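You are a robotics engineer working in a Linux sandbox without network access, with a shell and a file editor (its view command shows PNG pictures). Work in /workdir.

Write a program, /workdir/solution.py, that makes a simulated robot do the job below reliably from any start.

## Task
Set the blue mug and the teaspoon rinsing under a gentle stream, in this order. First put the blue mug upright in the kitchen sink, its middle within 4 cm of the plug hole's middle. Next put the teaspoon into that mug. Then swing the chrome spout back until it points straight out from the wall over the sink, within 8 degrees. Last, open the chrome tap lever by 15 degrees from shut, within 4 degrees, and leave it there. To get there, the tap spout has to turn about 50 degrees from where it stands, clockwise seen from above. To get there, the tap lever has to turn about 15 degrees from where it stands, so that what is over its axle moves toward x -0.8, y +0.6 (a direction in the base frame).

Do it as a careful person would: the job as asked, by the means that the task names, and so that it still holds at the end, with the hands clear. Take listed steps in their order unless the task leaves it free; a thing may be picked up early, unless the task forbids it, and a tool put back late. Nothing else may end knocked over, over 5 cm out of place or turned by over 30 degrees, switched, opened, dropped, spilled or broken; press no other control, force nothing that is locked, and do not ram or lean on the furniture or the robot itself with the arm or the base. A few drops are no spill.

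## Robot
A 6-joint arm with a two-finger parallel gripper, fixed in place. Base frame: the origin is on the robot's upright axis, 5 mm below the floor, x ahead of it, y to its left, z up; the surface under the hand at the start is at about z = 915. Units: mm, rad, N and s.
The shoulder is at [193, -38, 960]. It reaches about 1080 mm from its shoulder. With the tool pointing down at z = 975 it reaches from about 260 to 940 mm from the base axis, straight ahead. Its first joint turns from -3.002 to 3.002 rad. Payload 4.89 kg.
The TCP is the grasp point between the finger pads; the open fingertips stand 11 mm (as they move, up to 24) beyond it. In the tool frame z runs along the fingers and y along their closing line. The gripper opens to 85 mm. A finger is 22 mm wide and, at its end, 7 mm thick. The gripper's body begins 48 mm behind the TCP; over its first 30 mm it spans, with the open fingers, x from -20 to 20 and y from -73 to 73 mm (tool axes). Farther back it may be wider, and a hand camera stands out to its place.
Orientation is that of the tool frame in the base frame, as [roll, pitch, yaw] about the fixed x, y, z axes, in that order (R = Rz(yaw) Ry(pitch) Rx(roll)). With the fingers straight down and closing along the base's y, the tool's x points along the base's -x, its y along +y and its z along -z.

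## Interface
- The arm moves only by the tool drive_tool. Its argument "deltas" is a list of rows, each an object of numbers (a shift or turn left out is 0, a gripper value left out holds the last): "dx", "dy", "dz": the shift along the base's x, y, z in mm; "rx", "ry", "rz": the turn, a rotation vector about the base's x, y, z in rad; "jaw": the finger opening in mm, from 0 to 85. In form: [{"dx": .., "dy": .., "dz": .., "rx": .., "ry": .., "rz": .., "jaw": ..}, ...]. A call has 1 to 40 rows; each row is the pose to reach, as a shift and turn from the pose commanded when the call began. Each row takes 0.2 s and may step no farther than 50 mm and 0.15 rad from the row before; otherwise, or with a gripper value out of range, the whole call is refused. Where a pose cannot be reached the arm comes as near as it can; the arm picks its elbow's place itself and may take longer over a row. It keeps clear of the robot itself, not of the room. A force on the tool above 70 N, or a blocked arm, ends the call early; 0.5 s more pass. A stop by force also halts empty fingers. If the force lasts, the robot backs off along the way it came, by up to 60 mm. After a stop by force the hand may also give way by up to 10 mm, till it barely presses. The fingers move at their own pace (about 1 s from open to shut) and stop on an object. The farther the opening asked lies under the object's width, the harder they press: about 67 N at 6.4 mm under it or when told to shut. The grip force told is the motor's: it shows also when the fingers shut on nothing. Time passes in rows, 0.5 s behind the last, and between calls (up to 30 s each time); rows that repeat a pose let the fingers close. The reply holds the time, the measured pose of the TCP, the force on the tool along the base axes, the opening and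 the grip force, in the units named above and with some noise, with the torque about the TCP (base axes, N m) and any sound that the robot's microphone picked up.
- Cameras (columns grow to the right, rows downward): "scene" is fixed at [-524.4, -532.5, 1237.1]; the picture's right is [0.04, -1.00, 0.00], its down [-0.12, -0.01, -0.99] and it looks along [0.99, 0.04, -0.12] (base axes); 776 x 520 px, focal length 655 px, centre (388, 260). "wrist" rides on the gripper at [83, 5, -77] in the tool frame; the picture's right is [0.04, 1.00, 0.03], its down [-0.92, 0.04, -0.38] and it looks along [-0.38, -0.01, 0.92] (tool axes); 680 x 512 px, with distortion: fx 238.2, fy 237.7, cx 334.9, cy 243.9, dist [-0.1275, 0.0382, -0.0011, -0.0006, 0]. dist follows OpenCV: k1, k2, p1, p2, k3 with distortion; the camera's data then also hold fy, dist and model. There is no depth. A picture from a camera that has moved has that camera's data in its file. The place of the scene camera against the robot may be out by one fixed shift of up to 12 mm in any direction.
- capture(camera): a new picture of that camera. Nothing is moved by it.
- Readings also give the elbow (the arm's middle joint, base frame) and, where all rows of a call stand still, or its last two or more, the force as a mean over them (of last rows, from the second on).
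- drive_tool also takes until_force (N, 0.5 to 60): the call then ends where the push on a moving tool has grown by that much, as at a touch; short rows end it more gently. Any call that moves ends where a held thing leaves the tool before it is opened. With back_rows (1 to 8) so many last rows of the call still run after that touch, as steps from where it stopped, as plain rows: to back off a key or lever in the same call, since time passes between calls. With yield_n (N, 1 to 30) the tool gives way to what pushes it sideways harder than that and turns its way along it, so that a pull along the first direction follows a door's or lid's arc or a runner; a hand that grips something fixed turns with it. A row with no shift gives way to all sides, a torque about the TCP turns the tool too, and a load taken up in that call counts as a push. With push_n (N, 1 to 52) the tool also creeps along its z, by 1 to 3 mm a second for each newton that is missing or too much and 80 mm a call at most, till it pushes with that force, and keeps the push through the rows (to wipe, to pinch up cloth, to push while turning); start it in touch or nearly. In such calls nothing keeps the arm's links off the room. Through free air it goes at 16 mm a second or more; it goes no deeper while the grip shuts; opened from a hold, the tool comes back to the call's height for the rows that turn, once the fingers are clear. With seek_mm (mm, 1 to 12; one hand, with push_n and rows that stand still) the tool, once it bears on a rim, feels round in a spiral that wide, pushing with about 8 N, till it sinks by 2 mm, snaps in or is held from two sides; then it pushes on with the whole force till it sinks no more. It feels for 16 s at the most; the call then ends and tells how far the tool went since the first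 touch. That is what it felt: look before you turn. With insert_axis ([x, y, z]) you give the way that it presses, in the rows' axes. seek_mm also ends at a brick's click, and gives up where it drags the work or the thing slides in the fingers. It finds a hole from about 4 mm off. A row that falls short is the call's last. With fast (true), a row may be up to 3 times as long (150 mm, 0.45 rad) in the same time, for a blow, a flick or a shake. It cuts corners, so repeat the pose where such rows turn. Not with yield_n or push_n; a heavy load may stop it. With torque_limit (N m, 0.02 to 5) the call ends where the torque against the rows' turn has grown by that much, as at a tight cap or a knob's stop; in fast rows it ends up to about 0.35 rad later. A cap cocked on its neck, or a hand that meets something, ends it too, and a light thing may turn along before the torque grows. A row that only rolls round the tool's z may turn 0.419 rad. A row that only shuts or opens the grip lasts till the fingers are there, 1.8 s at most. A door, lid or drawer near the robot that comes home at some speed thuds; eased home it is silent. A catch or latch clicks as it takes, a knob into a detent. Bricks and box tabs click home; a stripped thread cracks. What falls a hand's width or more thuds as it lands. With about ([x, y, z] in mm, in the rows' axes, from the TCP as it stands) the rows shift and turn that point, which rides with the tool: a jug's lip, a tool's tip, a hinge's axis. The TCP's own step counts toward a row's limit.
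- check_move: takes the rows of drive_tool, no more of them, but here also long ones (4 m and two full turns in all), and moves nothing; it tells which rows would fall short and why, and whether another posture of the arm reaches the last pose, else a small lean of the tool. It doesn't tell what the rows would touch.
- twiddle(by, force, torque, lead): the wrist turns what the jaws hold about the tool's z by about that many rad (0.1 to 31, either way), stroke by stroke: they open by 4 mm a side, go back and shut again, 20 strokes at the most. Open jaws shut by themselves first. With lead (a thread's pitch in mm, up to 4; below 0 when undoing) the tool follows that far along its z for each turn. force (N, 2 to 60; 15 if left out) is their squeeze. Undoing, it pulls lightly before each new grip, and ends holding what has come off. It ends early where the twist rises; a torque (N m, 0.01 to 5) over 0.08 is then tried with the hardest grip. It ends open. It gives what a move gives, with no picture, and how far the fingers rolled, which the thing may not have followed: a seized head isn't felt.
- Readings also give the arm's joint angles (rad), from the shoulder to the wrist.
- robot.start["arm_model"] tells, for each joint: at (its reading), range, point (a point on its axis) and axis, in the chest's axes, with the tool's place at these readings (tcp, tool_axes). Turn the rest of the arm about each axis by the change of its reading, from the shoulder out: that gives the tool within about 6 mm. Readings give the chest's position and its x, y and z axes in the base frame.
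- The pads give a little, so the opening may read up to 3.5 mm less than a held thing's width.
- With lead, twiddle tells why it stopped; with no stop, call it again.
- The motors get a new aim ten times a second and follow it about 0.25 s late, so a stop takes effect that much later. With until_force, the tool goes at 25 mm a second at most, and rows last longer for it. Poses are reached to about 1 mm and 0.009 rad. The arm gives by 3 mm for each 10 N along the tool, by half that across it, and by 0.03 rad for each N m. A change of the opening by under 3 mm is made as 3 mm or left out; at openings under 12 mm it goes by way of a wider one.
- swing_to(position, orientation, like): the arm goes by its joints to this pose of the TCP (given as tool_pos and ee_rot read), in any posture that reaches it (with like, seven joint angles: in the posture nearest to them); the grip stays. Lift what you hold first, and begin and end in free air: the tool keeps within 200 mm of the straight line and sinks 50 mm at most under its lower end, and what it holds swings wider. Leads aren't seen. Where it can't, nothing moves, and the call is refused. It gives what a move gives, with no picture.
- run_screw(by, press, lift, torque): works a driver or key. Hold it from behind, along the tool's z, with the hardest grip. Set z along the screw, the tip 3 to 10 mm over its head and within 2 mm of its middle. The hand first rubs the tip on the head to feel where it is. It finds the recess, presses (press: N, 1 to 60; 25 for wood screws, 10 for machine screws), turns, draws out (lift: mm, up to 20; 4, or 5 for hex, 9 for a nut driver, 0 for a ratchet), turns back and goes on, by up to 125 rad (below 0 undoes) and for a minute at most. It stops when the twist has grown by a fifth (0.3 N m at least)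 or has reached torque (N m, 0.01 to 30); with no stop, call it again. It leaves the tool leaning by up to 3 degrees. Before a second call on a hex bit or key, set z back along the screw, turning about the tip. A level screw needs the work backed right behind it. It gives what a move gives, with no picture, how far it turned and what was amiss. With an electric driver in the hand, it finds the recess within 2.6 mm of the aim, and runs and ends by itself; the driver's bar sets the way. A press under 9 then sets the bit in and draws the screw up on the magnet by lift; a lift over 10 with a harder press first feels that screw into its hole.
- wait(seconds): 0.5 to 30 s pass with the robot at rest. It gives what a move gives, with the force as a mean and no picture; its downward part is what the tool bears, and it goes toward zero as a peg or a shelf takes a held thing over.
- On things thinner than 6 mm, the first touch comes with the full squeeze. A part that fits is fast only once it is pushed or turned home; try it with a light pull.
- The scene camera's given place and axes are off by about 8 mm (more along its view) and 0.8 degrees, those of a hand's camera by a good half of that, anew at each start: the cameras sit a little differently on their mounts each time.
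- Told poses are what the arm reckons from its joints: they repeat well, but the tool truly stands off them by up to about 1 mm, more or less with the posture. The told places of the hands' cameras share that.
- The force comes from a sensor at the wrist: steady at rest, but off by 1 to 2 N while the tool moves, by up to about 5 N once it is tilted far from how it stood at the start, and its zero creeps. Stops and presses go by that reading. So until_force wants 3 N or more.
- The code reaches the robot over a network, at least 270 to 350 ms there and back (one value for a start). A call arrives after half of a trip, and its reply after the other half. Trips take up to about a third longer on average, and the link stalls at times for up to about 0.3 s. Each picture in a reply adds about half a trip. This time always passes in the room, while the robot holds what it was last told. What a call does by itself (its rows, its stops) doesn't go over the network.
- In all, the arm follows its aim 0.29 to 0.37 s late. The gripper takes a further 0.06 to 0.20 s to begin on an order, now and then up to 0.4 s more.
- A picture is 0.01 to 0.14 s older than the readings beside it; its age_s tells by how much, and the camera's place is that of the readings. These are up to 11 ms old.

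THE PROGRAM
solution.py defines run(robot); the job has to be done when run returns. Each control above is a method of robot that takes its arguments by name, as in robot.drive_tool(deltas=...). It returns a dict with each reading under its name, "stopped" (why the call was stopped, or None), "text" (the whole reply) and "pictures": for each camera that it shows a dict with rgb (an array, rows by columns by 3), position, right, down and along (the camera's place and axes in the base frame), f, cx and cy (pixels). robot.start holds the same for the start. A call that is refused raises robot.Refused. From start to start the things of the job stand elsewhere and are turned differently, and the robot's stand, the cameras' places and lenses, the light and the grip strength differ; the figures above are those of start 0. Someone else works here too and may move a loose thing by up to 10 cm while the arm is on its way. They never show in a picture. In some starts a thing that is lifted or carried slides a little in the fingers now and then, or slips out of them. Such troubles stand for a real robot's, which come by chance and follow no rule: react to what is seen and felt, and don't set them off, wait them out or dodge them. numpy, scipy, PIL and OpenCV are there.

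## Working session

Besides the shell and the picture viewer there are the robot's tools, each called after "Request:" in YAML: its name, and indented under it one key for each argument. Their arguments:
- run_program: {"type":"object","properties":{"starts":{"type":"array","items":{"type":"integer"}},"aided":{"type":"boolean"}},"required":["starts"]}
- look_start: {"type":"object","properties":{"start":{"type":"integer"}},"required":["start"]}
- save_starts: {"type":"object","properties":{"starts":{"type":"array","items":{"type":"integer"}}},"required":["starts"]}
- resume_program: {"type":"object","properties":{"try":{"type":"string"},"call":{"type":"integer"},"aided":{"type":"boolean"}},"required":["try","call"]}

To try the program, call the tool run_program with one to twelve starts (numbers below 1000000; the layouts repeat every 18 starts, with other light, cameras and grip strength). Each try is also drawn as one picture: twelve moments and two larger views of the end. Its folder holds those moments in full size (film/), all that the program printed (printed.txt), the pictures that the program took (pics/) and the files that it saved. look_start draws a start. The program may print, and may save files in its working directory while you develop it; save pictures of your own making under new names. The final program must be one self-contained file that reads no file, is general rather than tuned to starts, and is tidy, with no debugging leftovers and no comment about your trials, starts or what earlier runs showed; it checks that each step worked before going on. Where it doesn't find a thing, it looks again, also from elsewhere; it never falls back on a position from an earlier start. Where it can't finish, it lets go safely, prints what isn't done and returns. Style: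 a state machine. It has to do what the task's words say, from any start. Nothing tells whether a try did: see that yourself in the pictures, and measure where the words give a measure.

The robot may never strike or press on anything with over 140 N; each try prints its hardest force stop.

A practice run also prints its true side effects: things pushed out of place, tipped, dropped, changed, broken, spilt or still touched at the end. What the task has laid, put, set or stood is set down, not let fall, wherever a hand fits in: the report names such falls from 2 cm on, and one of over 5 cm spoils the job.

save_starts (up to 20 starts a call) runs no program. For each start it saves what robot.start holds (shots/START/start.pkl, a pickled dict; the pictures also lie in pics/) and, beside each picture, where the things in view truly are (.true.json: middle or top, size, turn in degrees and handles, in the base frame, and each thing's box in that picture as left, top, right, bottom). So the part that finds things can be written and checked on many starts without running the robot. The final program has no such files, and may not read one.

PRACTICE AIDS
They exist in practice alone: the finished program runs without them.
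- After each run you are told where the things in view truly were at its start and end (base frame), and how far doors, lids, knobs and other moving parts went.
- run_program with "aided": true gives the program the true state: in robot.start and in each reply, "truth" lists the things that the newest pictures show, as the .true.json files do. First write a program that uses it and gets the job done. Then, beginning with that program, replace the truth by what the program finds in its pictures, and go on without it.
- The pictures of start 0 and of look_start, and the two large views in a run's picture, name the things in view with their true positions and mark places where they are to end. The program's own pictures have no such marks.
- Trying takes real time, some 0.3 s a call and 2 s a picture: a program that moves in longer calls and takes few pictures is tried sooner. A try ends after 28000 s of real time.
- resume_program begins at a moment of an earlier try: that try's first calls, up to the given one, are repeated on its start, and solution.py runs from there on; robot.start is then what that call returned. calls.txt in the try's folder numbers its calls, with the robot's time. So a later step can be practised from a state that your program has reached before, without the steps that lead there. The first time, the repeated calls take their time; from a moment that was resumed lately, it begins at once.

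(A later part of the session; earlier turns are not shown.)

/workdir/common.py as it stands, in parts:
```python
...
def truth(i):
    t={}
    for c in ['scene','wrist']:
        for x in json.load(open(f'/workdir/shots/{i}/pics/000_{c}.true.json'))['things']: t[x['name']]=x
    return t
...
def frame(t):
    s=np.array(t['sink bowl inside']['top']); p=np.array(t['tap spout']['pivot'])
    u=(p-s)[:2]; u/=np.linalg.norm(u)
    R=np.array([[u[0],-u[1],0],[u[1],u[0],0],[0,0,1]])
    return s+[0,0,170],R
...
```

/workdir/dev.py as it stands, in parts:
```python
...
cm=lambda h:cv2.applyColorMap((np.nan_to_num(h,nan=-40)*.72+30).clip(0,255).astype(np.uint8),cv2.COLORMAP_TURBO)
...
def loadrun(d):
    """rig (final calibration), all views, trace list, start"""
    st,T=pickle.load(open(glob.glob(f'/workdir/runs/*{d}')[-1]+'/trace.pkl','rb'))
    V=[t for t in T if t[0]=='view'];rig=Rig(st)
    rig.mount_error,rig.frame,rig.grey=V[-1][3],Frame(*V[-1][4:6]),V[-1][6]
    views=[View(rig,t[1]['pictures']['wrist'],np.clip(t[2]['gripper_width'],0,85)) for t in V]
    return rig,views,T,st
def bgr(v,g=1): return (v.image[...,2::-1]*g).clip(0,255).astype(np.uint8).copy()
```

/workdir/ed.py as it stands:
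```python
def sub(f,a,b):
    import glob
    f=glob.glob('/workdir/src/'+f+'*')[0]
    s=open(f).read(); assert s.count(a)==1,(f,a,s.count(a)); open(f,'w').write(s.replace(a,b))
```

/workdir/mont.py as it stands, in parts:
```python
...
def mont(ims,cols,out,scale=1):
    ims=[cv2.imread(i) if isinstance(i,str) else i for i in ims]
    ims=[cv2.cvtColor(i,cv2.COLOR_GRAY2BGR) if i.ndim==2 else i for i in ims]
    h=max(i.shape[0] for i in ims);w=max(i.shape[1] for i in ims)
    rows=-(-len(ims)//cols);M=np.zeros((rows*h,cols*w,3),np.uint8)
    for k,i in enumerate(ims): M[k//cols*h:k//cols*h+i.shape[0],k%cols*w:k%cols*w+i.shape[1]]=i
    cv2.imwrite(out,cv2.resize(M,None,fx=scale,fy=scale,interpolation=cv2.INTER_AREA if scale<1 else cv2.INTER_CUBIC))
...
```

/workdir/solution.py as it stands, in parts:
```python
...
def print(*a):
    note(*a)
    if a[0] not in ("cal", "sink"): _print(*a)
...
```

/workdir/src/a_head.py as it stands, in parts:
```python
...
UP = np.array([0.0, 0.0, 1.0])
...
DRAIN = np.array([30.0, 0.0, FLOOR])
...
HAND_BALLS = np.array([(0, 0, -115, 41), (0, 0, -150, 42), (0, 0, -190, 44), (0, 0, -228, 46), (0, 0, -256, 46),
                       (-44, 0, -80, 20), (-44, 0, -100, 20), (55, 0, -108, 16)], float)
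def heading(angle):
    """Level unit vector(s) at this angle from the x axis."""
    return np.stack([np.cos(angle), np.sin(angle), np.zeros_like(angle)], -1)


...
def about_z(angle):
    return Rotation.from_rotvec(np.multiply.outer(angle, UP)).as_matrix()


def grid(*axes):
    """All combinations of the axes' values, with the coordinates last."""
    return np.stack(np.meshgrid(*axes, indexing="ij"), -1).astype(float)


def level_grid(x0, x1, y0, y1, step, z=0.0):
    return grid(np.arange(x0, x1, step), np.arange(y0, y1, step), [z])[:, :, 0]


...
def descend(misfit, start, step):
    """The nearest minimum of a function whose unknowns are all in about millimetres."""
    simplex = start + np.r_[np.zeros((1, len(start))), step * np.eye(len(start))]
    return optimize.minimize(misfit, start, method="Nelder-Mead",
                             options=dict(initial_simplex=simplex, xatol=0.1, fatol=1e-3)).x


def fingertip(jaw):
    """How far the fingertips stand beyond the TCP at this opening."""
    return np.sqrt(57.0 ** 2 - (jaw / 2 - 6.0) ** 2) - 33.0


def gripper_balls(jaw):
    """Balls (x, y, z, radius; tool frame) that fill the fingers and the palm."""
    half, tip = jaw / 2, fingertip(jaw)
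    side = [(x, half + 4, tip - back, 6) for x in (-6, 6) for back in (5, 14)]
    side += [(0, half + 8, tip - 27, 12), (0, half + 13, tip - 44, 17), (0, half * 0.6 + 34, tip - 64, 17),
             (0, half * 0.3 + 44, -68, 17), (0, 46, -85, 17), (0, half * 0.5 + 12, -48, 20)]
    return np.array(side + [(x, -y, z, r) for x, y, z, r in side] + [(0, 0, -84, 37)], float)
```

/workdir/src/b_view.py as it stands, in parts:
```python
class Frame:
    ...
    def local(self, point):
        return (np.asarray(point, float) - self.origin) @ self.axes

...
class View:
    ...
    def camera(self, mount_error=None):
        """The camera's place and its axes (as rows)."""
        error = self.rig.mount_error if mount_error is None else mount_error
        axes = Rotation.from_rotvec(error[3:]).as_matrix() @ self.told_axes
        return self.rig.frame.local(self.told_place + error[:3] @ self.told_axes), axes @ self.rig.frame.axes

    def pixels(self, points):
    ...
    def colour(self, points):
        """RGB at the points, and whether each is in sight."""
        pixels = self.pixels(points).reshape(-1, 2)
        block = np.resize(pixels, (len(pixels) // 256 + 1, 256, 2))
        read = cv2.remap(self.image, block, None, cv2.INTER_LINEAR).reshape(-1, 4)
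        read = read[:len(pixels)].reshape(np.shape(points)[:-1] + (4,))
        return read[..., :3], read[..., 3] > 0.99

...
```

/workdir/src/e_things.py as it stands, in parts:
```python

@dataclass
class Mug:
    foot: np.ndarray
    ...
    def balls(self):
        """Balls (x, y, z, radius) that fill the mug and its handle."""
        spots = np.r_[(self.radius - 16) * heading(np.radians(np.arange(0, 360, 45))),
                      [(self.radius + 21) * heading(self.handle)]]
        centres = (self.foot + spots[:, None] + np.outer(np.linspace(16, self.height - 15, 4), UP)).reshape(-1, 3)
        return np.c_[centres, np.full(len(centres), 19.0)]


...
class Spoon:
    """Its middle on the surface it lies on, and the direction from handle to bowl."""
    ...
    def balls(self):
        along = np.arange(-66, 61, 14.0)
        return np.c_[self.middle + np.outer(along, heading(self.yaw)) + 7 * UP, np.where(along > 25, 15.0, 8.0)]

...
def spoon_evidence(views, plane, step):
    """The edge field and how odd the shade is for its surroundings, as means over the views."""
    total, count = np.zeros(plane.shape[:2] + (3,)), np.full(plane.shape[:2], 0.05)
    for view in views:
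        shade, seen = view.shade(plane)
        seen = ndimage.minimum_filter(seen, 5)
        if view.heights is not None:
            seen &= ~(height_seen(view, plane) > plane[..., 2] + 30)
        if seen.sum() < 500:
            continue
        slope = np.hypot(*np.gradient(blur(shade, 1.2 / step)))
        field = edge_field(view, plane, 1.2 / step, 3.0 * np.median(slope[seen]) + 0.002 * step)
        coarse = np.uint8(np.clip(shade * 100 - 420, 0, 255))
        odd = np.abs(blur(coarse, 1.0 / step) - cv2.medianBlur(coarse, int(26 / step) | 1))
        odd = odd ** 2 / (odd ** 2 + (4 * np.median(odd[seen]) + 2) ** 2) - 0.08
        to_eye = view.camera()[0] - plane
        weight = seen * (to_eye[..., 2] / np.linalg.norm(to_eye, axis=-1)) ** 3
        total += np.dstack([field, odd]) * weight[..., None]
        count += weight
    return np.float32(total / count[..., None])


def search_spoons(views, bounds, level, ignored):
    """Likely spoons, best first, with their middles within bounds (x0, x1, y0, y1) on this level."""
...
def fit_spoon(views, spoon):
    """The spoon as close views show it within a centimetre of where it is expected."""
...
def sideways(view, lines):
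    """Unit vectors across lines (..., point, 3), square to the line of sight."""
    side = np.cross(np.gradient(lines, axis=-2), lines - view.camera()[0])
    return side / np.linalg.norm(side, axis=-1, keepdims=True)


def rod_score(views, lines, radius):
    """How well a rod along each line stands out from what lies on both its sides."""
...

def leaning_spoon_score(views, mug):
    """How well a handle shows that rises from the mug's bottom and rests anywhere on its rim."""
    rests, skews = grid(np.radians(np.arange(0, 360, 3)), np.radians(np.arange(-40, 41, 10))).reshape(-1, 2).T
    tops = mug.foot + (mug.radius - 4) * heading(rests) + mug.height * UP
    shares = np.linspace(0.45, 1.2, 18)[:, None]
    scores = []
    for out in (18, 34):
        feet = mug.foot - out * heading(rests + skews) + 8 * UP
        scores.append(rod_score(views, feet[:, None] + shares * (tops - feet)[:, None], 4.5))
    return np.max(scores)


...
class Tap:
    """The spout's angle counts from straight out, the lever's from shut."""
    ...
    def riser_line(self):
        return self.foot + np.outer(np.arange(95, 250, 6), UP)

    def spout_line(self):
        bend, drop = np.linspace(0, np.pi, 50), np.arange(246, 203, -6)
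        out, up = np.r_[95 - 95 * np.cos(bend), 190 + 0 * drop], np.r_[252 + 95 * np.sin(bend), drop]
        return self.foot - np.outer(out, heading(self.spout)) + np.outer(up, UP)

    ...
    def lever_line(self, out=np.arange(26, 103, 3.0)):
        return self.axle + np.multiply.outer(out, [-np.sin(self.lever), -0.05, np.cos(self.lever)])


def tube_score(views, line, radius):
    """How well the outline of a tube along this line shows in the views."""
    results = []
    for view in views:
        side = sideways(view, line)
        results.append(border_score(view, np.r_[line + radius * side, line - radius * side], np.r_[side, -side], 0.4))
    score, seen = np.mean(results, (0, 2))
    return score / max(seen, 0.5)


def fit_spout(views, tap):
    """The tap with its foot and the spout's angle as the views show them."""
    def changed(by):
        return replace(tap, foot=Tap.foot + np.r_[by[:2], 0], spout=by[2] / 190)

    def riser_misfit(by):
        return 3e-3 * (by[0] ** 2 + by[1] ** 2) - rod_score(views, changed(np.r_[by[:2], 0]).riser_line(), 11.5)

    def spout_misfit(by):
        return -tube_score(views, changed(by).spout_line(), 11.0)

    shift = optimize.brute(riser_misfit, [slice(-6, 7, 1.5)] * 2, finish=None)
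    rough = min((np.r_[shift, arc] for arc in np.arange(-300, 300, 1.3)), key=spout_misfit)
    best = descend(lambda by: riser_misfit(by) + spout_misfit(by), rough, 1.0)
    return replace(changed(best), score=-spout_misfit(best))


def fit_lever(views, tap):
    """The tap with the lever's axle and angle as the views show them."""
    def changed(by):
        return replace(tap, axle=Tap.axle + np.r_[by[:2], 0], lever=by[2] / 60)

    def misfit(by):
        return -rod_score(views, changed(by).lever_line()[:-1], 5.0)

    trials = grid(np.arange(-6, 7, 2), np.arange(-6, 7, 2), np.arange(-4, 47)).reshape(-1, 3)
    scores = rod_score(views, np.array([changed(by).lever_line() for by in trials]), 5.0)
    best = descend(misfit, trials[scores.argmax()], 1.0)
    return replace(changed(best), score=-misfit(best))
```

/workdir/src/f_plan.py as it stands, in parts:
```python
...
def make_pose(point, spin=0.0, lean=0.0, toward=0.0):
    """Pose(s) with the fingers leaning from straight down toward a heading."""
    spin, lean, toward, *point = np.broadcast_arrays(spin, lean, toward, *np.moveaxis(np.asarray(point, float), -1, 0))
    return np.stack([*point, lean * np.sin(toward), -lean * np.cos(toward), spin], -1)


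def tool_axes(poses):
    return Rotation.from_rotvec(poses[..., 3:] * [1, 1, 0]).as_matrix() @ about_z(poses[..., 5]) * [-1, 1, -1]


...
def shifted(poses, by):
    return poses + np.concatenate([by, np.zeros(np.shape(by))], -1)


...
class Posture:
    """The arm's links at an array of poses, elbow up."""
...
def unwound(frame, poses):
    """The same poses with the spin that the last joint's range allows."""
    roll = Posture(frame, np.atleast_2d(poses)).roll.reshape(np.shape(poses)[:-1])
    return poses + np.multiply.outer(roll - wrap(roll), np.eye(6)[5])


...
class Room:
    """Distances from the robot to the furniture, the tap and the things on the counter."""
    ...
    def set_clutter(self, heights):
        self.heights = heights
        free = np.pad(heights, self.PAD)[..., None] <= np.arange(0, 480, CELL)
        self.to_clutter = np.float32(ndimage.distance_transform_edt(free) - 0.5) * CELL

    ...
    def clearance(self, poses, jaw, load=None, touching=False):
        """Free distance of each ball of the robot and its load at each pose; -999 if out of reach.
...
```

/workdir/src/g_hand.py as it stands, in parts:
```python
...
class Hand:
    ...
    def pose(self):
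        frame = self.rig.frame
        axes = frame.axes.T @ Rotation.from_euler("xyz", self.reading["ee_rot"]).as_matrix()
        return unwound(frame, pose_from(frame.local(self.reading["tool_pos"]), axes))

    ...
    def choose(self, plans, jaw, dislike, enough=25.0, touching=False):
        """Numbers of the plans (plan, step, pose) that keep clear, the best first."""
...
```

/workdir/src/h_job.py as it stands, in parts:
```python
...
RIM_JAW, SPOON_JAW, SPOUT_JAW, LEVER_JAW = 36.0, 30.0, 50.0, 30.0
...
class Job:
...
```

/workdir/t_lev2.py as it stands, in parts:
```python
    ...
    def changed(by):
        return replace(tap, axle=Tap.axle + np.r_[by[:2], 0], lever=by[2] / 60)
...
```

```bash
cd /workdir && for s in 4; do echo == $s; sed -n '/STATE FIND_MUG/,/STATE CHECK_SPOUT/p' runs/008_start$s/notes.txt | grep -v "^choose.* 1260 " | sed 's/the force on the tool changed.*/TOUCH/; s/; the commanded pose.*//' | awk '/^  view/{v=$2;next} {if(v!="")print "  v" v; v=""; print}' | cut -c1-170 ; done
```

```text
== 4
STATE FIND_MUG
Mug(foot=[-56.85 483.95   0.  ] radius=38.39 height=93.55 handle=4.75 score=0.69)
STATE PICK_MUG
choose 107 114 60.828 60.828 [-92.72 482.7   87.55   0.     0.     1.61]
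  v18
Mug(foot=[-57.02 485.02   0.  ] radius=38.39 height=93.55 handle=4.68 score=0.58)
  mv t 82.1 3 [-93.38 482.84 161.82   0.    -0.     1.61] jaw 36.0 36.7 0.1 [-0.2, -0.4, 0.6]  
  mv t 85.1 7 [-92.36 483.66 116.32  -0.     0.     1.61] jaw 36.0 36.7 0.2 [-0.3, -0.1, -0.6] stopped in row 4: TOUCH
pick_mug: stopped in row 4: TOUCH
  v19
  mv t 88.1 3 [-92.45 483.55 116.72  -0.     0.     1.61] jaw 50.0 50.7 0.1 [-0.5, 0.2, -0.5]  
STATE CHECK_MUG
  mv t 96.8 3 [-34.16  44.24  61.52   0.2   -0.46   1.45] jaw 85.0 85.1 0.2 [1.3, 1.4, 0.3]  
  v21
Mug(foot=[ 129.46  -32.79 -170.  ] radius=39.17 height=94.62 handle=5.24 score=0.0)
STATE FIND_MUG
  v34
Mug(foot=[-99.77 425.94   0.  ] radius=38.2 height=93.29 handle=4.75 score=0.69)
STATE PICK_MUG
choose 110 114 60.568 60.568 [-101.02  461.62   87.29    0.      0.      0.03]
  v35
Mug(foot=[-99.89 426.06   0.  ] radius=38.2 height=93.29 handle=4.68 score=0.69)
  mv t 156.8 3 [-101.31  461.69  162.72   -0.01    0.      0.03] jaw 36.0 35.6 0.1 [-1.0, -0.3, 0.2]  
  mv t 160.8 7 [-101.01  461.73   87.52   -0.     -0.      0.04] jaw 36.0 35.6 0.1 [-0.6, 0.0, 0.6]  
  mv t 163.2 3 [-101.    461.63   88.22   -0.01   -0.      0.04] jaw 0.0 6.4 54.6 [-0.8, -0.3, 2.7]  
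  mv t 165.1 5 [-101.06  461.32  132.62    0.     -0.      0.04] jaw 0.0 6.4 54.2 [-0.6, 0.0, -1.8]  
  v36
lifted Mug(foot=[-99.09 425.15  45.  ] radius=38.2 height=93.29 handle=4.68 score=0.94)
STATE PLACE_MUG
choose 22 24 117.514 89.592 [ 28.89  35.57 -46.78  -0.01  -0.     0.04]
  mv t 170.6 18 [ 28.93  35.71 133.02  -0.    -0.     0.03] jaw 0.0 6.4 54.4 [-0.8, 0.0, -1.0]  
  mv t 173.4 9 [ 29.31  35.95 -47.28  -0.01  -0.01   0.04] jaw 0.0 6.4 54.4 [-0.1, -0.7, -0.9]  
  mv t 178.6 25 [ 29.3   35.14 -82.38  -0.01  -0.     0.04] jaw 0.0 6.4 53.6 [-0.8, -0.5, 1.4] stopped in row 22: TOUCH
mug down [  0.41  -0.42 -35.6   -0.01  -0.     0.  ]
  mv t 179.8 1 [ 28.84  35.7  -82.38  -0.02  -0.     0.04] jaw 0.0 6.4 54.3 [-0.4, -0.2, 3.1]  
  mv t 181.8 3 [ 28.95  35.61 -84.38  -0.    -0.     0.04] jaw 36.0 36.1 0.0 [-0.6, 0.1, 0.1]  
STATE CHECK_MUG
  mv t 188.8 3 [ 27.61 -45.38  74.02   0.19  -0.46  -0.12] jaw 85.0 85.1 0.1 [0.5, 0.9, -0.7]  
  v38
Mug(foot=[  31.1   -2.  -170. ] radius=38.77 height=93.78 handle=4.68 score=0.44)
STATE FIND_SPOON
  v51
guess Spoon(middle=[ 96. 382.   0.] yaw=0.16 score=0.19) Spoon(middle=[ 46. 272.   0.] yaw=0.05 score=0.13) Spoon(middle=[120. 272.   0.] yaw=3.04 score=0.12)
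  v53
close Spoon(middle=[ 30. 272.   0.] yaw=3.19 score=0.19) Spoon(middle=[ 91.35 385.5    0.  ] yaw=0.26 score=0.23)
STATE PICK_SPOON
choose 2 18 10.529 10.529 [ 52.61 375.09  25.67   0.14  -0.51   0.26]
  mv t 255.9 3 [ 62.67 302.83 116.72   0.02  -0.3   -1.51] jaw 70.0 70.0 0.1 [0.3, -0.1, -0.4]  
  v54
Spoon(middle=[ 92.02 383.45   0.  ] yaw=0.24 score=0.51)
  mv t 263.6 3 [ 33.15 370.29  80.02   0.14  -0.51   0.26] jaw 30.0 30.0 0.1 [0.6, 1.0, -0.5]  
  mv t 266.9 11 [ 53.05 373.99  32.52   0.12  -0.51   0.24] jaw 30.0 30.0 0.1 [0.8, 1.3, -0.4]  
  mv t 270.0 17 [ 53.18 373.81  25.32   0.12  -0.51   0.23] jaw 30.0 30.0 0.1 [1.2, 1.4, 0.4] stopped in row 12: TOUCH
touch [ 0.14 -0.18 -0.35 -0.   -0.   -0.  ]
  mv t 271.2 1 [ 52.98 373.78  26.02   0.12  -0.51   0.23] jaw 30.0 30.0 0.0 [0.8, 1.3, -0.6]  
  mv t 273.6 3 [ 53.08 373.8   26.12   0.12  -0.51   0.23] jaw 0.0 8.1 55.2 [0.8, 1.0, -0.5]  
  mv t 275.4 7 [ 43.22 371.95  63.82   0.13  -0.51   0.24] jaw 0.0 0.0 42.0 [0.6, 1.3, -0.9] stopped in row 5: the held thing left the tool
pick_spoon: stopped in row 5: the held thing left the tool
  v55
  mv t 278.6 3 [ 43.12 371.94  64.02   0.13  -0.51   0.24] jaw 24.0 24.1 0.0 [0.9, 1.5, -1.0]  
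STATE FIND_SPOON
  mv t 287.8 3 [134.68 293.71 104.12   0.29  -0.08  -0.79] jaw 85.0 84.8 0.0 [-0.6, 0.2, 1.1]  
  v57
close Spoon(middle=[ 40.02 369.45   0.  ] yaw=3.4 score=0.17) Spoon(middle=[ 92.97 385.69   0.  ] yaw=0.25 score=0.23)
STATE PICK_SPOON
choose 2 18 8.966 7.08 [ 51.98 375.07  25.38   0.15  -0.59   0.25]
  mv t 296.1 3 [ 39.62 315.87 116.32  -0.06  -0.29  -1.77] jaw 70.0 70.0 0.1 [-0.2, 0.4, -0.4]  
  v58
Spoon(middle=[ 83.97 381.64   0.  ] yaw=0.25 score=0.47)
  mv t 304.4 3 [ 29.05 369.11  77.52   0.15  -0.6    0.25] jaw 30.0 30.0 0.1 [0.8, 1.3, -0.5]  
  mv t 307.6 11 [ 43.88 371.53  35.92   0.15  -0.59   0.25] jaw 30.0 30.0 0.1 [0.5, 1.9, -0.6]  
  mv t 310.1 21 [ 43.77 372.42  49.02   0.15  -0.6    0.25] jaw 30.0 30.0 0.1 [0.7, 1.4, -0.9] stopped in row 5: the arm was blocked (forearm on something outside)
touch [ 0.87  1.09 23.63  0.   -0.01  0.  ]
  mv t 311.4 1 [ 43.71 372.11  50.32   0.15  -0.6    0.25] jaw 30.0 30.0 0.2 [0.9, 1.4, -1.3]  
  mv t 313.6 3 [ 43.71 372.11  50.22   0.15  -0.6    0.25] jaw 0.0 0.0 44.3 [0.9, 1.7, -1.4]  
pick_spoon: the fingers shut to 0.0 mm
  v59
  mv t 316.5 3 [ 43.71 372.11  50.22   0.15  -0.6    0.25] jaw 24.0 24.1 0.1 [0.8, 1.5, -1.0]  
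STATE FIND_SPOON
  mv t 325.6 3 [127.02 292.13 104.22   0.29  -0.08  -0.8 ] jaw 85.0 85.1 0.1 [-0.1, -0.7, 0.9]  
  v61
close Spoon(middle=[ 87.97 379.64   0.  ] yaw=0.21 score=0.17) Spoon(middle=[ 84.99 383.94   0.  ] yaw=0.27 score=0.25)
STATE PICK_SPOON
choose 3 18 16.912 16.912 [ 46.31 373.32  25.67   0.14  -0.5    0.27]
  mv t 333.6 3 [ 31.82 313.67 115.92  -0.06  -0.29  -1.76] jaw 70.0 70.3 0.0 [0.7, 0.7, -0.6]  
  v62
Spoon(middle=[ 86.53 381.89   0.  ] yaw=0.25 score=0.46)
  mv t 341.9 3 [ 27.   368.58  80.72   0.14  -0.5    0.26] jaw 30.0 30.5 0.1 [0.7, 0.8, -0.3]  
  mv t 345.3 12 [ 47.89 371.59  32.32   0.13  -0.5    0.25] jaw 30.0 30.5 0.0 [0.2, 1.2, -0.1]  
  mv t 348.4 17 [ 47.8  371.58  25.12   0.13  -0.51   0.25] jaw 30.0 30.5 0.0 [0.8, 1.6, 0.7] stopped in row 11: TOUCH
touch [ 0.09 -0.24 -0.55 -0.   -0.    0.  ]
  mv t 349.7 1 [ 47.89 371.59  26.12   0.13  -0.51   0.25] jaw 30.0 30.5 0.1 [0.8, 1.4, -0.3]  
  mv t 352.0 3 [ 47.89 371.59  26.12   0.13  -0.51   0.25] jaw 0.0 8.1 54.4 [0.8, 1.7, -0.2]  
  mv t 354.2 6 [ 27.59 366.13  80.32   0.13  -0.5    0.25] jaw 0.0 8.4 54.8 [1.0, 0.1, -3.6]  
  v63
STATE PLACE_SPOON
choose 53 72 32.985 28.202 [ 31.08  -1.51 -55.84  -0.4    0.69   0.52]
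  mv t 360.2 21 [ 23.75  -5.76 154.42  -0.39   0.69   0.52] jaw 0.0 8.4 55.1 [-3.1, -2.1, -1.3]  
  mv t 362.2 5 [23.86 -5.85 62.52 -0.4   0.7   0.52] jaw 0.0 8.4 54.9 [-2.9, -2.4, -0.7]  
  v64
  mv t 370.6 34 [24.94 -4.72 -3.48 -0.4   0.69  0.53] jaw 0.0 8.1 54.3 [-2.8, -2.7, -0.2]  
  mv t 377.0 34 [ 31.42  -1.55 -50.48  -0.41   0.7    0.53] jaw 0.0 8.1 55.0 [-3.1, -2.3, -0.1] stopped in row 27: TOUCH
spoon down [ 0.34 -0.05  5.35 -0.    0.    0.  ]
  mv t 379.0 3 [ 31.42  -1.55 -50.48  -0.41   0.7    0.53] jaw 30.0 30.0 0.0 [-3.0, -2.3, -0.4]  
STATE CHECK_SPOON
  mv t 388.7 3 [21.24 -5.85 79.92  0.2  -0.46  0.4 ] jaw 85.0 85.1 0.1 [1.0, 1.2, -0.3]  
  v66
Mug(foot=[  31.05   -1.64 -170.  ] radius=38.06 height=91.24 handle=4.68 score=0.43)
leaning 0.654
STATE CHECK_SPOUT
```

```bash
cd /workdir && cat > t_a.py <<'E'
from dev import *
rig,views,T,st=loadrun('008_start4')
o,R=frame(truth(4))
t=truth(4)
print([ (k,rig.frame.local(v['centre']),v.get('size')) for k,v in t.items() if 'can' in k or k=='kettle'])
H=[t for t in T if t[0]=='map'][-1][1]
room=Room(rig);room.set_clutter(H)
p=np.array([[43.88,371.53,32,0.15,-0.59,0.25]])
P=Posture(rig.frame,p);print(P.balls()[0][0,:7],P.link,P.left,room.clearance(p,30,touching=True)[0,-14:])
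print(H[16:28,13:25].astype(int))
sc=sorted(glob.glob('runs/008_start4/pics/*scene.png'));print(sc)
mont([bgr(views[18]),bgr(views[19]),cv2.resize(cm(H)[::-1,::-1],None,fx=4.8,fy=4.8,interpolation=0),bgr(views[52]),bgr(views[53]),cv2.imread(sc[-2])],3,'v/a.png',.8)
E
python3 t_a.py
```

```text
[('energy drink can', array([-206.7 ,  350.8 ,   60.62]), [66.0, 64.0, 122.0])]
[[-131.79  339.25  202.77]
 [-172.68  356.06  175.01]
 [-174.87  306.11  175.01]
 [-177.06  256.16  175.01]
 [-179.25  206.2   175.01]
 [-206.81  208.41  202.82]
 [-237.86  209.78  234.11]] [[ 0.83 -0.04  0.56]] [[0.04 1.   0.  ]] [ 52.11  11.65  18.77  47.57  85.17  96.86 118.21 146.14 179.22 215.54 253.42 292.67 324.   343.81]
[[  0 102 108 108 108 108 108 108 108 108   0   0]
 [102 108 114 120 120 126 126 126 120 108 108   0]
 [108 114 120 126 126 126 126 126 126 120 108 108]
 [108 120 126 126 126 126 126 126 126 120 108 108]
 [108 120 126 126 126 126 126 126 126 120 108 108]
 [108 114 120 126 126 120 126 126 126 120 108 108]
 [108 114 120 120 120 120 120 126 126 120 108 108]
 [108 114 120 120 120 120 120 120 120 120 108 108]
 [ 72 108 114 120 120 120 120 120 120 120 108   0]
 [  0  72 108 108 120 120 120 120 108 108   0   0]
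 [  0   0   0  96 108 108 108 108   0   0   0   0]
 [  0   0   0   0   0   0   0   0   0   0   0   0]]
['runs/008_start4/pics/000_scene.png', 'runs/008_start4/pics/073_scene.png', 'runs/008_start4/pics/221_scene.png', 'runs/008_start4/pics/243_scene.png', 'runs/008_start4/pics/327_scene.png']
```

View /workdir/v/a.png

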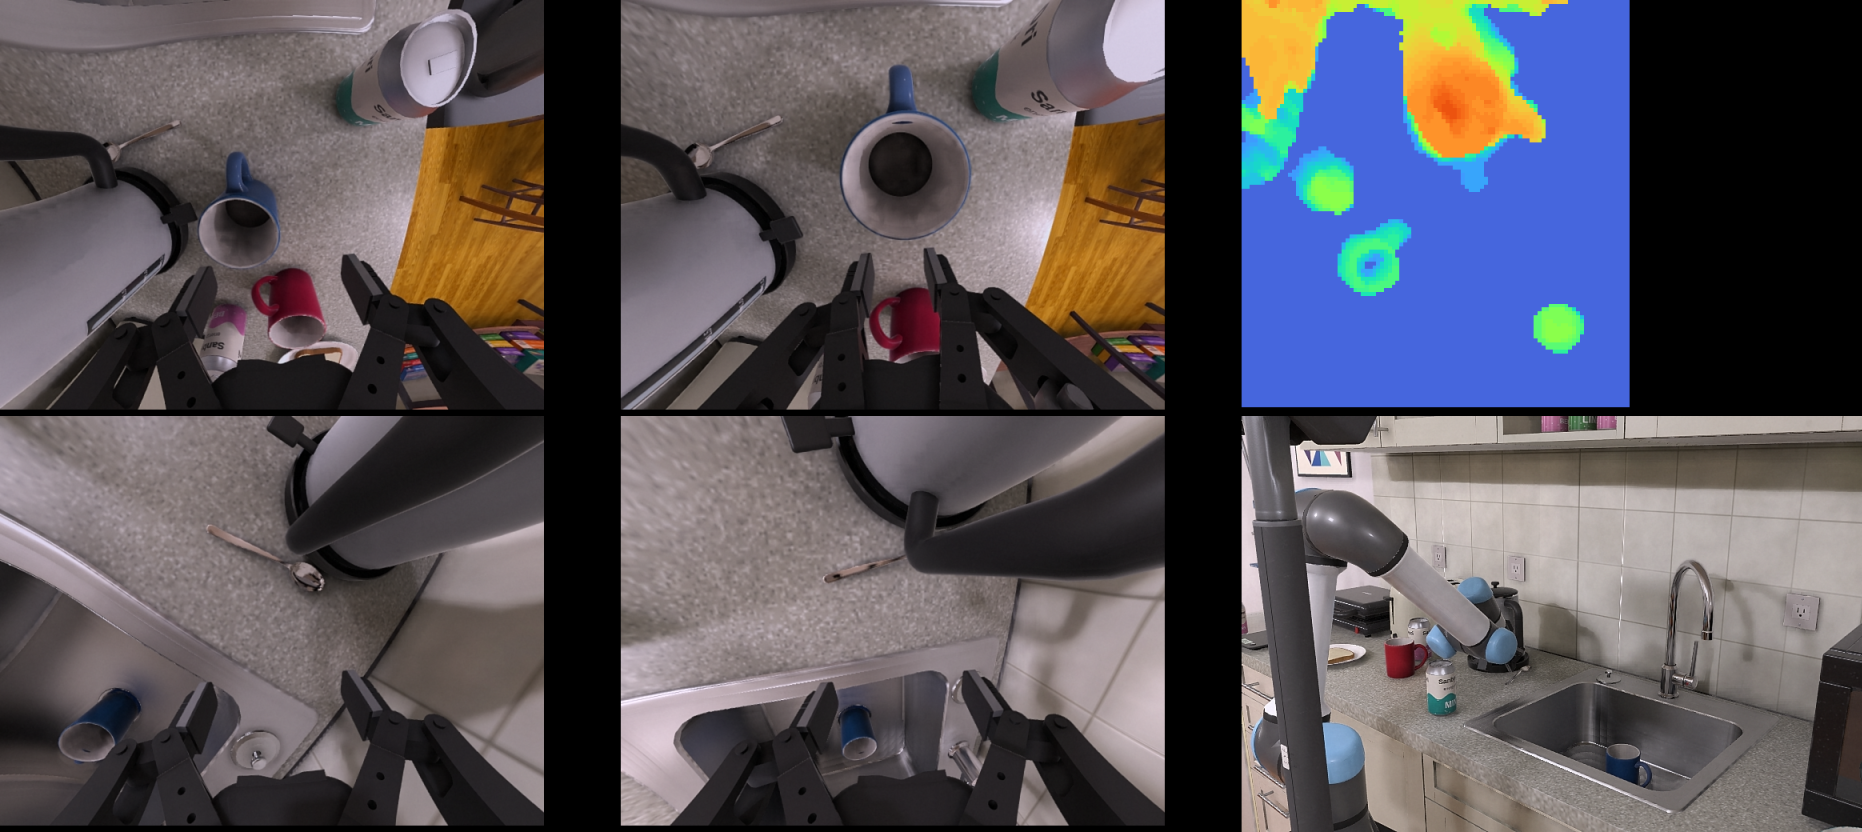

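```bash
cd /workdir && python3 - <<'E'
from ed import sub
sub('f','''        centres = [self.wrist - 50 * self.link] + [knuckle + k * self.left for k in (15, -35, -85, -135)]
''','''        centres = [knuckle + k * self.link for k in (60, 20, -22)] + [knuckle - k * self.left for k in (40, 80, 120, 156)]
''')
sub('f','[46.0] * 12 + [55, 65]','[47.0] * 14 + [55, 65]')
sub('a','(0, 0, -256, 46)','(0, 0, -264, 46)')
E
cat > t_a.py <<'E'
from dev import *
rig,views,T,st=loadrun('008_start4')
H=[t for t in T if t[0]=='map'][-1][1]
room=Room(rig);room.set_clutter(H)
spoon=Spoon(np.array([92,383.5,0]),.24)
n=len(gripper_balls(30));print(n,n+len(HAND_BALLS))
for G in (-38,-54):
  for flip in (0,np.pi):
    leans=np.radians(np.arange(-10,56,5));flips=flip+0*leans
    grips = make_pose(spoon.middle + G * heading(spoon.yaw), spoon.yaw + flips, leans, spoon.yaw)
    low_corner = np.c_[11 * np.cos(flips), 0 * flips, fingertip(SPOON_JAW) + 0 * flips]
    grips = unwound(rig.frame,shifted(grips, -np.einsum("nij,nj->ni", tool_axes(grips), low_corner)))
    g=room.clearance(grips,30,touching=True);print(G,round(flip),g.min(1).round(),g.argmin(1))
print(Posture(rig.frame,grips).roll)
print([j['range'] for j in st['arm_model']['joints']] if 'joints' in st['arm_model'] else st['arm_model'])
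E
python3 t_a.py; cat > sh.sh <<'E'
#!/bin/bash
# usage: sh.sh run from to
sed -n "/$2/,/$3/p" runs/$1/notes.txt | grep -v "^choose.* 1260 \|jaw 85.0\|jaw 70.0" | sed 's/the force on the tool changed.*/TOUCH/; s/; the commanded pose.*//; s/  */ /g' | awk '/^ view/{v=$2;next} {if(v!="")printf "v%s ", v; v=""; print}' | cut -c1-170
E
chmod +x sh.sh; ./sh.sh 008_start3 "STATE FIND_SPOON" "STATE CHECK_SPOUT" | grep -v "jaw 30.0"; ./sh.sh 008_start12 "STATE FIND_SPOON" "STATE PLACE_SPOON" | grep -v "mv t"
```

```text
21 29
-38 0 [-45. -39. -26. -23. -23. -20. -10.   0.  10. -10. -35. -50. -50. -50.] [22 22 21 26 26 26 26 26 26 32 32 32 32 31]
-38 3 [-45. -39. -26. -23. -27. -27. -27. -27. -20. -10. -35. -50. -50. -50.] [22 22 21 29 29 29 29 29 29 32 32 32 32 31]
-54 0 [-38. -25. -23. -23. -14.  -4.   6.  16.   9. -14. -36. -50. -50. -50.] [22 22 26 26 26 26 26 26 32 32 32 32 32 31]
-54 3 [-38. -25. -26. -27. -27. -27. -27. -17.  -4. -14. -36. -50. -50. -50.] [22 22 29 29 29 29 29 29 29 32 32 32 32 31]
[2.94 2.94 2.93 2.92 2.91 2.91 2.9  2.9  2.9  2.9  2.91 2.92 2.93 2.94]
{'at': [0.01763, -0.3159, 0.0, 1.35001, 1.03271, 1.5708, 0.01868], 'range': [[-2.96706, 2.96706], [-1.65806, 1.95477], [0.0, 0.0], [0.03491, 2.86234], [-1.15192, 4.76475], [-2.96706, 2.96706], [-3.05433, 3.05433]], 'point': [[60.0, 0.0, 0.0], [57.6, 138.0, 0.0], [57.6, 138.0, 0.0], [-72.2, 4.7, 404.0], [264.7, 10.6, 604.4], [262.4, 137.6, 604.4], [362.3, 139.4, 504.3]], 'axis': [[0.0, 0.0, 1.0], [-0.0177, 0.9998, 0.0], [0.0, 0.0, 0.0], [-0.0177, 0.9998, 0.0], [0.0177, -0.9998, 0.0], [-0.9998, -0.0177, 0.0013], [-0.0013, 0.0, -1.0]], 'slides': [False, False, False, False, False, False, False], 'tcp': [362.1, 139.4, 362.2], 'tool_axes': [[-1.0, 0.001, 0.0013], [0.001, 1.0, 0.0], [-0.0013, 0.0, -1.0]]}
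STATE FIND_SPOON
v51 guess Spoon(middle=[ 32. 340. 0.] yaw=1.78 score=0.27) Spoon(middle=[ 84. 272. 0.] yaw=3.04 score=0.19) Spoon(middle=[ -6. 272. 0.] yaw=0.05 score=0.16)
v53 close Spoon(middle=[ 32. 342. 0.] yaw=1.83 score=0.4) Spoon(middle=[ 29.4 344.07 0. ] yaw=1.8 score=0.36)
STATE PICK_SPOON
choose 18 18 44.666 38.735 [ 39.02 302.83 25.38 0.59 0.14 1.8 ]
v54 Spoon(middle=[ 30.81 338.62 0. ] yaw=1.82 score=0.35)
touch [ 0.09 -0.68 0.28 0. 0.01 0. ]
 mv t 254.8 3 [ 41.25 297.47 27.06 0.59 0.15 1.82] jaw 0.0 8.4 68.2 [-1.5, 1.4, 1.7] 
 mv t 257.1 7 [ 47.06 275.58 78.06 0.6 0.16 1.82] jaw 0.0 8.4 68.1 [-1.4, 1.7, 0.8] 
v55 STATE PLACE_SPOON
choose 55 72 39.476 39.119 [ 28.99 1.95 -53.22 -0.7 -0.18 1.83]
 mv t 263.1 21 [ 31.72 -6.65 157.06 -0.7 -0.19 1.84] jaw 0.0 8.4 68.9 [-0.2, -0.7, -1.7] 
 mv t 265.1 5 [31.35 -6.47 62.96 -0.69 -0.18 1.83] jaw 0.0 8.4 68.4 [-0.3, -1.4, -2.1] 
v56  mv t 272.3 34 [30.32 -5.37 4.46 -0.7 -0.19 1.84] jaw 0.0 0.0 54.5 [0.0, -1.0, -1.7] stopped in row 31: the held thing left the tool
spoon down [ 1.33 -7.32 57.68 -0. -0.01 0. ]
place_spoon: the teaspoon met something on its way into the mug
v57  mv t 275.3 3 [30.24 -5.3 4.56 -0.7 -0.19 1.84] jaw 24.0 24.0 0.1 [0.1, -1.2, -1.9] 
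STATE CHECK_SPOON
v59 Mug(foot=[ 29.55 1.01 -170. ] radius=38.02 height=92.75 handle=1.61 score=0.49)
leaning 0.448
STATE FIND_SPOON
v72 guess Spoon(middle=[ 82. 270. 0.] yaw=0.05 score=0.14) Spoon(middle=[142. 270. 0.] yaw=3.09 score=0.14) Spoon(middle=[ 12. 270. 0.] yaw=3.09 score=0.13)
v74 close Spoon(middle=[ 90. 274. 0.] yaw=3.04 score=0.17) Spoon(middle=[ 81.33 273.36 0. ] yaw=3.14 score=0.23)
STATE PICK_SPOON
choose 1 18 44.666 44.666 [114.73 273.19 25.34 0. 0.26 -0. ]
v75 Spoon(middle=[ 73.94 272.1 0. ] yaw=3.16 score=0.21)
touch [-0.13 0.23 2.82 -0.01 -0. 0. ]
 mv t 358.2 3 [107.29 272.74 29.16 -0.01 0.26 0.02] jaw 0.0 0.0 49.7 [-0.7, -0.9, 0.8] 
pick_spoon: the fingers shut to 0.0 mm
v76  mv t 361.2 3 [107.29 272.74 29.16 -0.01 0.26 0.02] jaw 24.0 24.0 0.0 [-0.6, -0.8, 0.8] 
STATE FIND_SPOON
v78 close Spoon(middle=[ 49.94 266.1 0. ] yaw=3.25 score=0.23) Spoon(middle=[ 42.52 268.49 0. ] yaw=3.21 score=0.19)
v90 guess Spoon(middle=[138. 270. 0.] yaw=3.09 score=0.14) Spoon(middle=[ 78. 270. 0.] yaw=0.05 score=0.13) Spoon(middle=[ 12. 270. 0.] yaw=3.09 score=0.12)
v92 close Spoon(middle=[ 90. 274. 0.] yaw=3.04 score=0.17) Spoon(middle=[ 86.72 272.91 0. ] yaw=3.15 score=0.22)
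STATE PICK_SPOON
choose 1 18 44.666 44.666 [120.12 273.08 25.34 -0. 0.26 0. ]
v93 Spoon(middle=[ 82.2 270.97 0. ] yaw=3.19 score=0.14)
pick_spoon: the teaspoon is no longer there
v94 Not done: the teaspoon into the mug; the spout straight out; the lever open.
STATE FIND_SPOON
v34 guess Spoon(middle=[-242. 416. 0.] yaw=3.25 score=0.27) Spoon(middle=[122. 272. 0.] yaw=3.09 score=0.13) Spoon(middle=[ 62. 272. 0.] yaw=0.05 score=0.12)
v36 close Spoon(middle=[-242. 416. 0.] yaw=3.25 score=0.34) Spoon(middle=[-248.44 416.2 0. ] yaw=3.23 score=0.3)
STATE PICK_SPOON
choose 9 18 44.666 38.735 [-206.27 420.08 25.38 -0.06 0.61 0.09]
v37 Spoon(middle=[-241.58 410.86 0. ] yaw=3.18 score=0.06)
pick_spoon: the teaspoon is no longer there
v38 STATE FIND_SPOON
v40 close Spoon(middle=[-206.44 364.2 0. ] yaw=3.14 score=0.36) Spoon(middle=[-210.91 364.44 0. ] yaw=3.17 score=0.26)
STATE PICK_SPOON
choose 8 18 44.666 38.735 [-168.57 365.46 25.38 -0.01 0.61 0.02]
v41 Spoon(middle=[-211.79 363.05 0. ] yaw=3.17 score=0.32)
touch [ 0.2 0.09 0.29 0. 0. -0. ]
v42 STATE PLACE_SPOON
```

```bash
cd /workdir && cat >> dev.py <<'E'
def events(run,prefix):
    """(line, view numbers before it, state) for notes lines that start with prefix"""
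    vs=[];out=[];state=None
    for l in open(glob.glob(f'/workdir/runs/*{run}')[-1]+'/notes.txt'):
        if l.startswith('  view'): vs.append(int(l.split()[1]))
        if l.startswith('STATE'): state=l.split()[1]
        if l.startswith(prefix): out.append((l.strip(),list(vs),state))
    return out
import re
def nums(l): return [float(x) for x in re.findall(r'-?\d+\.?\d*',l)]
def crop(v,p,h,S):
    c=v.pixels(np.array([p],float))[0].astype(int)+200
    return cv2.resize(cv2.copyMakeBorder(bgr(v),200,200,200,200,0)[c[1]-h:c[1]+h,c[0]-h:c[0]+h],None,fx=S,fy=S,interpolation=cv2.INTER_CUBIC)
E
cat > t_a.py <<'E'
from dev import *
ims=[]
for s in (3,12,8,4):
    run=f'008_start{s}';rig,views,T,st=loadrun(run)
    l,vs,_=events(run,'leaning')[0]
    ims+=[crop(views[k],DRAIN+70*UP,75,2.4) for k in vs[-2:]]
mont(ims,4,'v/a.png',1)
E
python3 t_a.py
```

```text
(no output)
```

View /workdir/v/a.png

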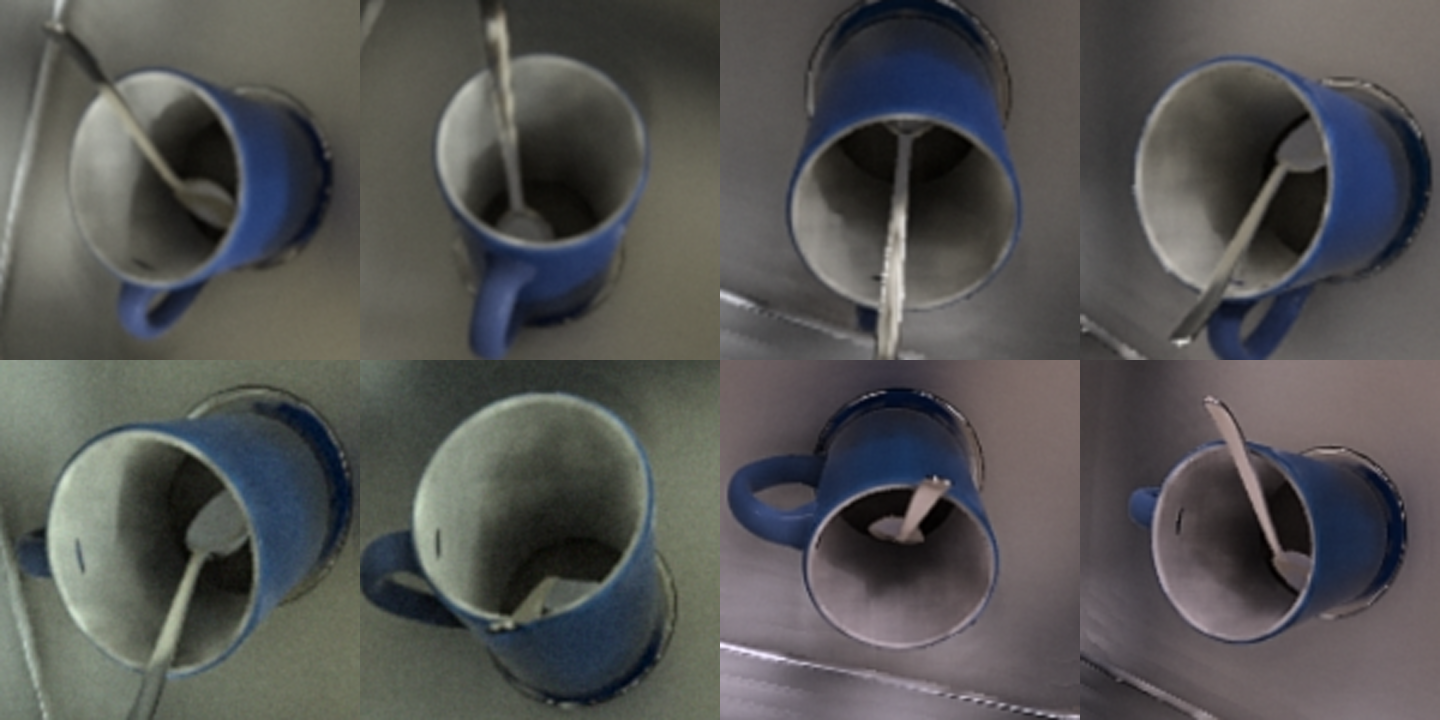

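```bash
cd /workdir && python3 - <<'E'
from ed import sub
s=open('src/e_things.py').read()
i=s.index('def leaning_spoon_score');j=s.index('@dataclass\nclass Tap')
s=s[:i]+'''def bottom_contrast(views, mug):
    """How uneven the mug's bottom looks: it is evenly dark unless something stands on it."""
    disc = level_grid(-26, 27, -26, 27, 2.0, 8.0).reshape(-1, 3)
    disc = disc[np.hypot(disc[:, 0], disc[:, 1]) < 26]
    contrasts = [0.0]
    for view in views:
        to_eye = view.camera()[0] - mug.foot - disc
        at_rim = disc + to_eye * (mug.height - 8) / to_eye[:, 2:]
        shade, seen = view.shade(mug.foot + disc)
        seen &= np.hypot(at_rim[:, 0], at_rim[:, 1]) < mug.radius - 9
        if seen.mean() > 0.2:
            contrasts.append(np.ptp(np.percentile(shade[seen], [10, 90])))
    return max(contrasts)


'''+s[j:]
i=s.index('def tube_score')
s=s[:i]+'''def tube_score(views, line, radius):
    """How much more streaked a chrome tube along this line is than what lies beside it."""
    offsets = np.linspace(-2, 2, 21) * radius
    weights = np.repeat([-0.1, 0.1, 0.1, -0.1], 5)
    scores = []
    for view in views:
        shade, seen = view.shade(line + np.multiply.outer(offsets, sideways(view, line)))
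        streaks = np.abs(np.diff(ndimage.uniform_filter1d(shade, 5, 1), axis=0))
        scores.append(weights @ np.tanh(streaks / 0.06) * seen.all(0))
    return np.mean(scores)


def fit_spout(views, tap):
    """The tap with its foot and the spout's angle as the views show them."""
    def changed(by):
        return replace(tap, foot=Tap.foot + by[:3], spout=by[3] / 190)

    def misfit(by):
        trial = changed(by)
        return 1e-3 * by[:3] @ by[:3] - tube_score(views, np.r_[trial.riser_line(), trial.spout_line()], 11.5)

    best = descend(misfit, min((np.r_[0, 0, 0, arc] for arc in np.arange(-300, 300, 3.0)), key=misfit), 2.0)
    return replace(changed(best), score=-misfit(best))


def fit_lever(views, tap):
    """The tap with the lever's axle and angle as the views show them."""
    def changed(by):
        return replace(tap, axle=Tap.axle + np.r_[by[:2], 0], lever=by[2] / 60)

    def misfit(by):
        # The rod's back mirrors the tiles, so its dark core lies a little in front of its axis.
        return 0.01 * by[:2] @ by[:2] - rod_score(views, changed(by).lever_line()[:-1] - [2, 0, 0], 5.0)

    trials = grid(np.arange(-3, 4, 3), np.arange(-4, 5, 2), np.arange(-4, 47, 2)).reshape(-1, 3)
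    best = descend(misfit, min(trials, key=misfit), 1.0)
    return replace(changed(best), score=-misfit(best))
'''
open('src/e_things.py','w').write(s)
sub('e','np.linspace(0, np.pi, 50), np.arange(246, 203, -6)','np.linspace(0, np.pi, 100), np.arange(251, 203, -3)')
sub('e','252 + 95','254 + 95')
sub('e','''    return np.float32(total / count[..., None])
''','''    evidence = np.float32(total / count[..., None])
    # The sink's rim and the counter's edge run through the whole plane, which a spoon doesn't.
    for axis in (0, 1):
        evidence -= np.median(evidence, axis, keepdims=True)
    return evidence
''')
E
cat > t_a.py <<'E'
from dev import *
for s in (0,3,12,8,4,10):
    run=f'008_start{s}';rig,views,T,st=loadrun(run)
    print(s,[(state[6:],round(float(bottom_contrast([views[k] for k in vs[-2:]],Mug(np.array(nums(l)[:3])))),2)) for l,vs,state in events(run,'Mug') if 'CHECK' in state and nums(l)[-1]>.2])
rig,views,T,st=loadrun('008_start8')
print([np.degrees(fit_spout([views[k],views[k+1]],Tap()).spout).round(1) for k in (16,42,45,48)])
ims=[]
for s in (0,3,12,8,4,10):
    run=f'008_start{s}';rig,views,T,st=loadrun(run)
    job=Job.__new__(Job);job.footprints=[t for t in T if t[0]=='map'][-1][2]
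    for l,vs,_ in events(run,'close'):
        n=nums(l);V=[views[k] for k in vs[-2:]];p=np.array(n[5:8])
        g=search_spoons(V,np.repeat(p[:2],2)+np.tile([-110,110],2),0,job.taken_up)
        print(s,vs[-2:],[(x.middle[:2].round().tolist(),round(float(x.yaw),2),round(x.score,2),round(float(fit_spoon(V,x).score),2)) for x in g])
        if len(ims)<16:
          for v in V:
            P=p+level_grid(-90,90,-36,36,.4,7)@about_z(n[8]).T
            ims.append(v.colour(P)[0][...,::-1].astype(np.uint8))
mont(ims,16,'v/a.png',.66)
E
python3 t_a.py
```

```text
0 [('MUG', 0.24), ('SPOON', 1.58)]
3 [('MUG', 0.24), ('SPOON', 1.03)]
12 [('MUG', 0.22), ('SPOON', 1.05)]
8 [('MUG', 0.25), ('SPOON', 1.18)]
4 [('MUG', 0.26), ('SPOON', 1.84)]
10 [('MUG', 0.24), ('SPOON', 1.59)]
[np.float64(51.6), np.float64(53.4), np.float64(50.1), np.float64(53.9)]
0 [35, 36] [([-134.0, 367.0], 1.15, 0.38, 0.33), ([-158.0, 311.0], 4.29, 0.19, 0.16), ([-154.0, 429.0], 5.71, 0.13, 0.09)]
3 [52, 53] [([31.0, 342.0], 1.83, 0.4, 0.36), ([89.0, 274.0], 3.04, 0.17, 0.15), ([5.0, 434.0], 5.08, 0.1, 0.17)]
3 [73, 74] [([89.0, 275.0], 3.04, 0.13, 0.21), ([149.0, 273.0], 3.14, 0.09, 0.16), ([-9.0, 257.0], 0.05, 0.06, 0.04)]
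3 [77, 78] [([49.0, 266.0], 3.25, 0.12, 0.19), ([121.0, 272.0], 3.09, 0.11, 0.18), ([-51.0, 256.0], 0.05, 0.1, 0.06)]
3 [91, 92] [([91.0, 275.0], 3.04, 0.13, 0.22), ([151.0, 273.0], 3.14, 0.1, 0.15), ([-9.0, 259.0], 0.05, 0.06, 0.04)]
12 [35, 36] [([-242.0, 416.0], 3.25, 0.34, 0.3), ([-320.0, 438.0], 5.65, 0.07, 0.09), ([-292.0, 362.0], 1.57, 0.06, 0.1)]
12 [39, 40] [([-207.0, 364.0], 3.14, 0.36, 0.26), ([-237.0, 310.0], 1.78, 0.08, 0.1), ([-185.0, 276.0], 3.19, 0.08, 0.16)]
8 [35, 36] [([-198.0, 402.0], 4.76, 0.31, 0.34), ([-206.0, 302.0], 1.26, 0.11, 0.15), ([-202.0, 462.0], 1.68, 0.07, 0.17)]
4 [52, 53] [([97.0, 380.0], 0.16, 0.19, 0.2), ([37.0, 368.0], 3.4, 0.14, 0.15), ([163.0, 370.0], 6.07, 0.07, 0.13)]
4 [56, 57] [([95.0, 380.0], 0.16, 0.18, 0.24), ([35.0, 368.0], 3.4, 0.16, 0.16), ([197.0, 394.0], 3.25, 0.11, 0.19)]
4 [60, 61] [([39.0, 370.0], 3.4, 0.18, 0.15), ([99.0, 380.0], 0.16, 0.14, 0.19), ([193.0, 342.0], 3.04, 0.08, 0.2)]
10 [35, 36] [([1.0, 339.0], 5.03, 0.35, 0.3), ([65.0, 277.0], 2.98, 0.15, 0.19), ([-91.0, 263.0], 2.98, 0.12, 0.18)]
```

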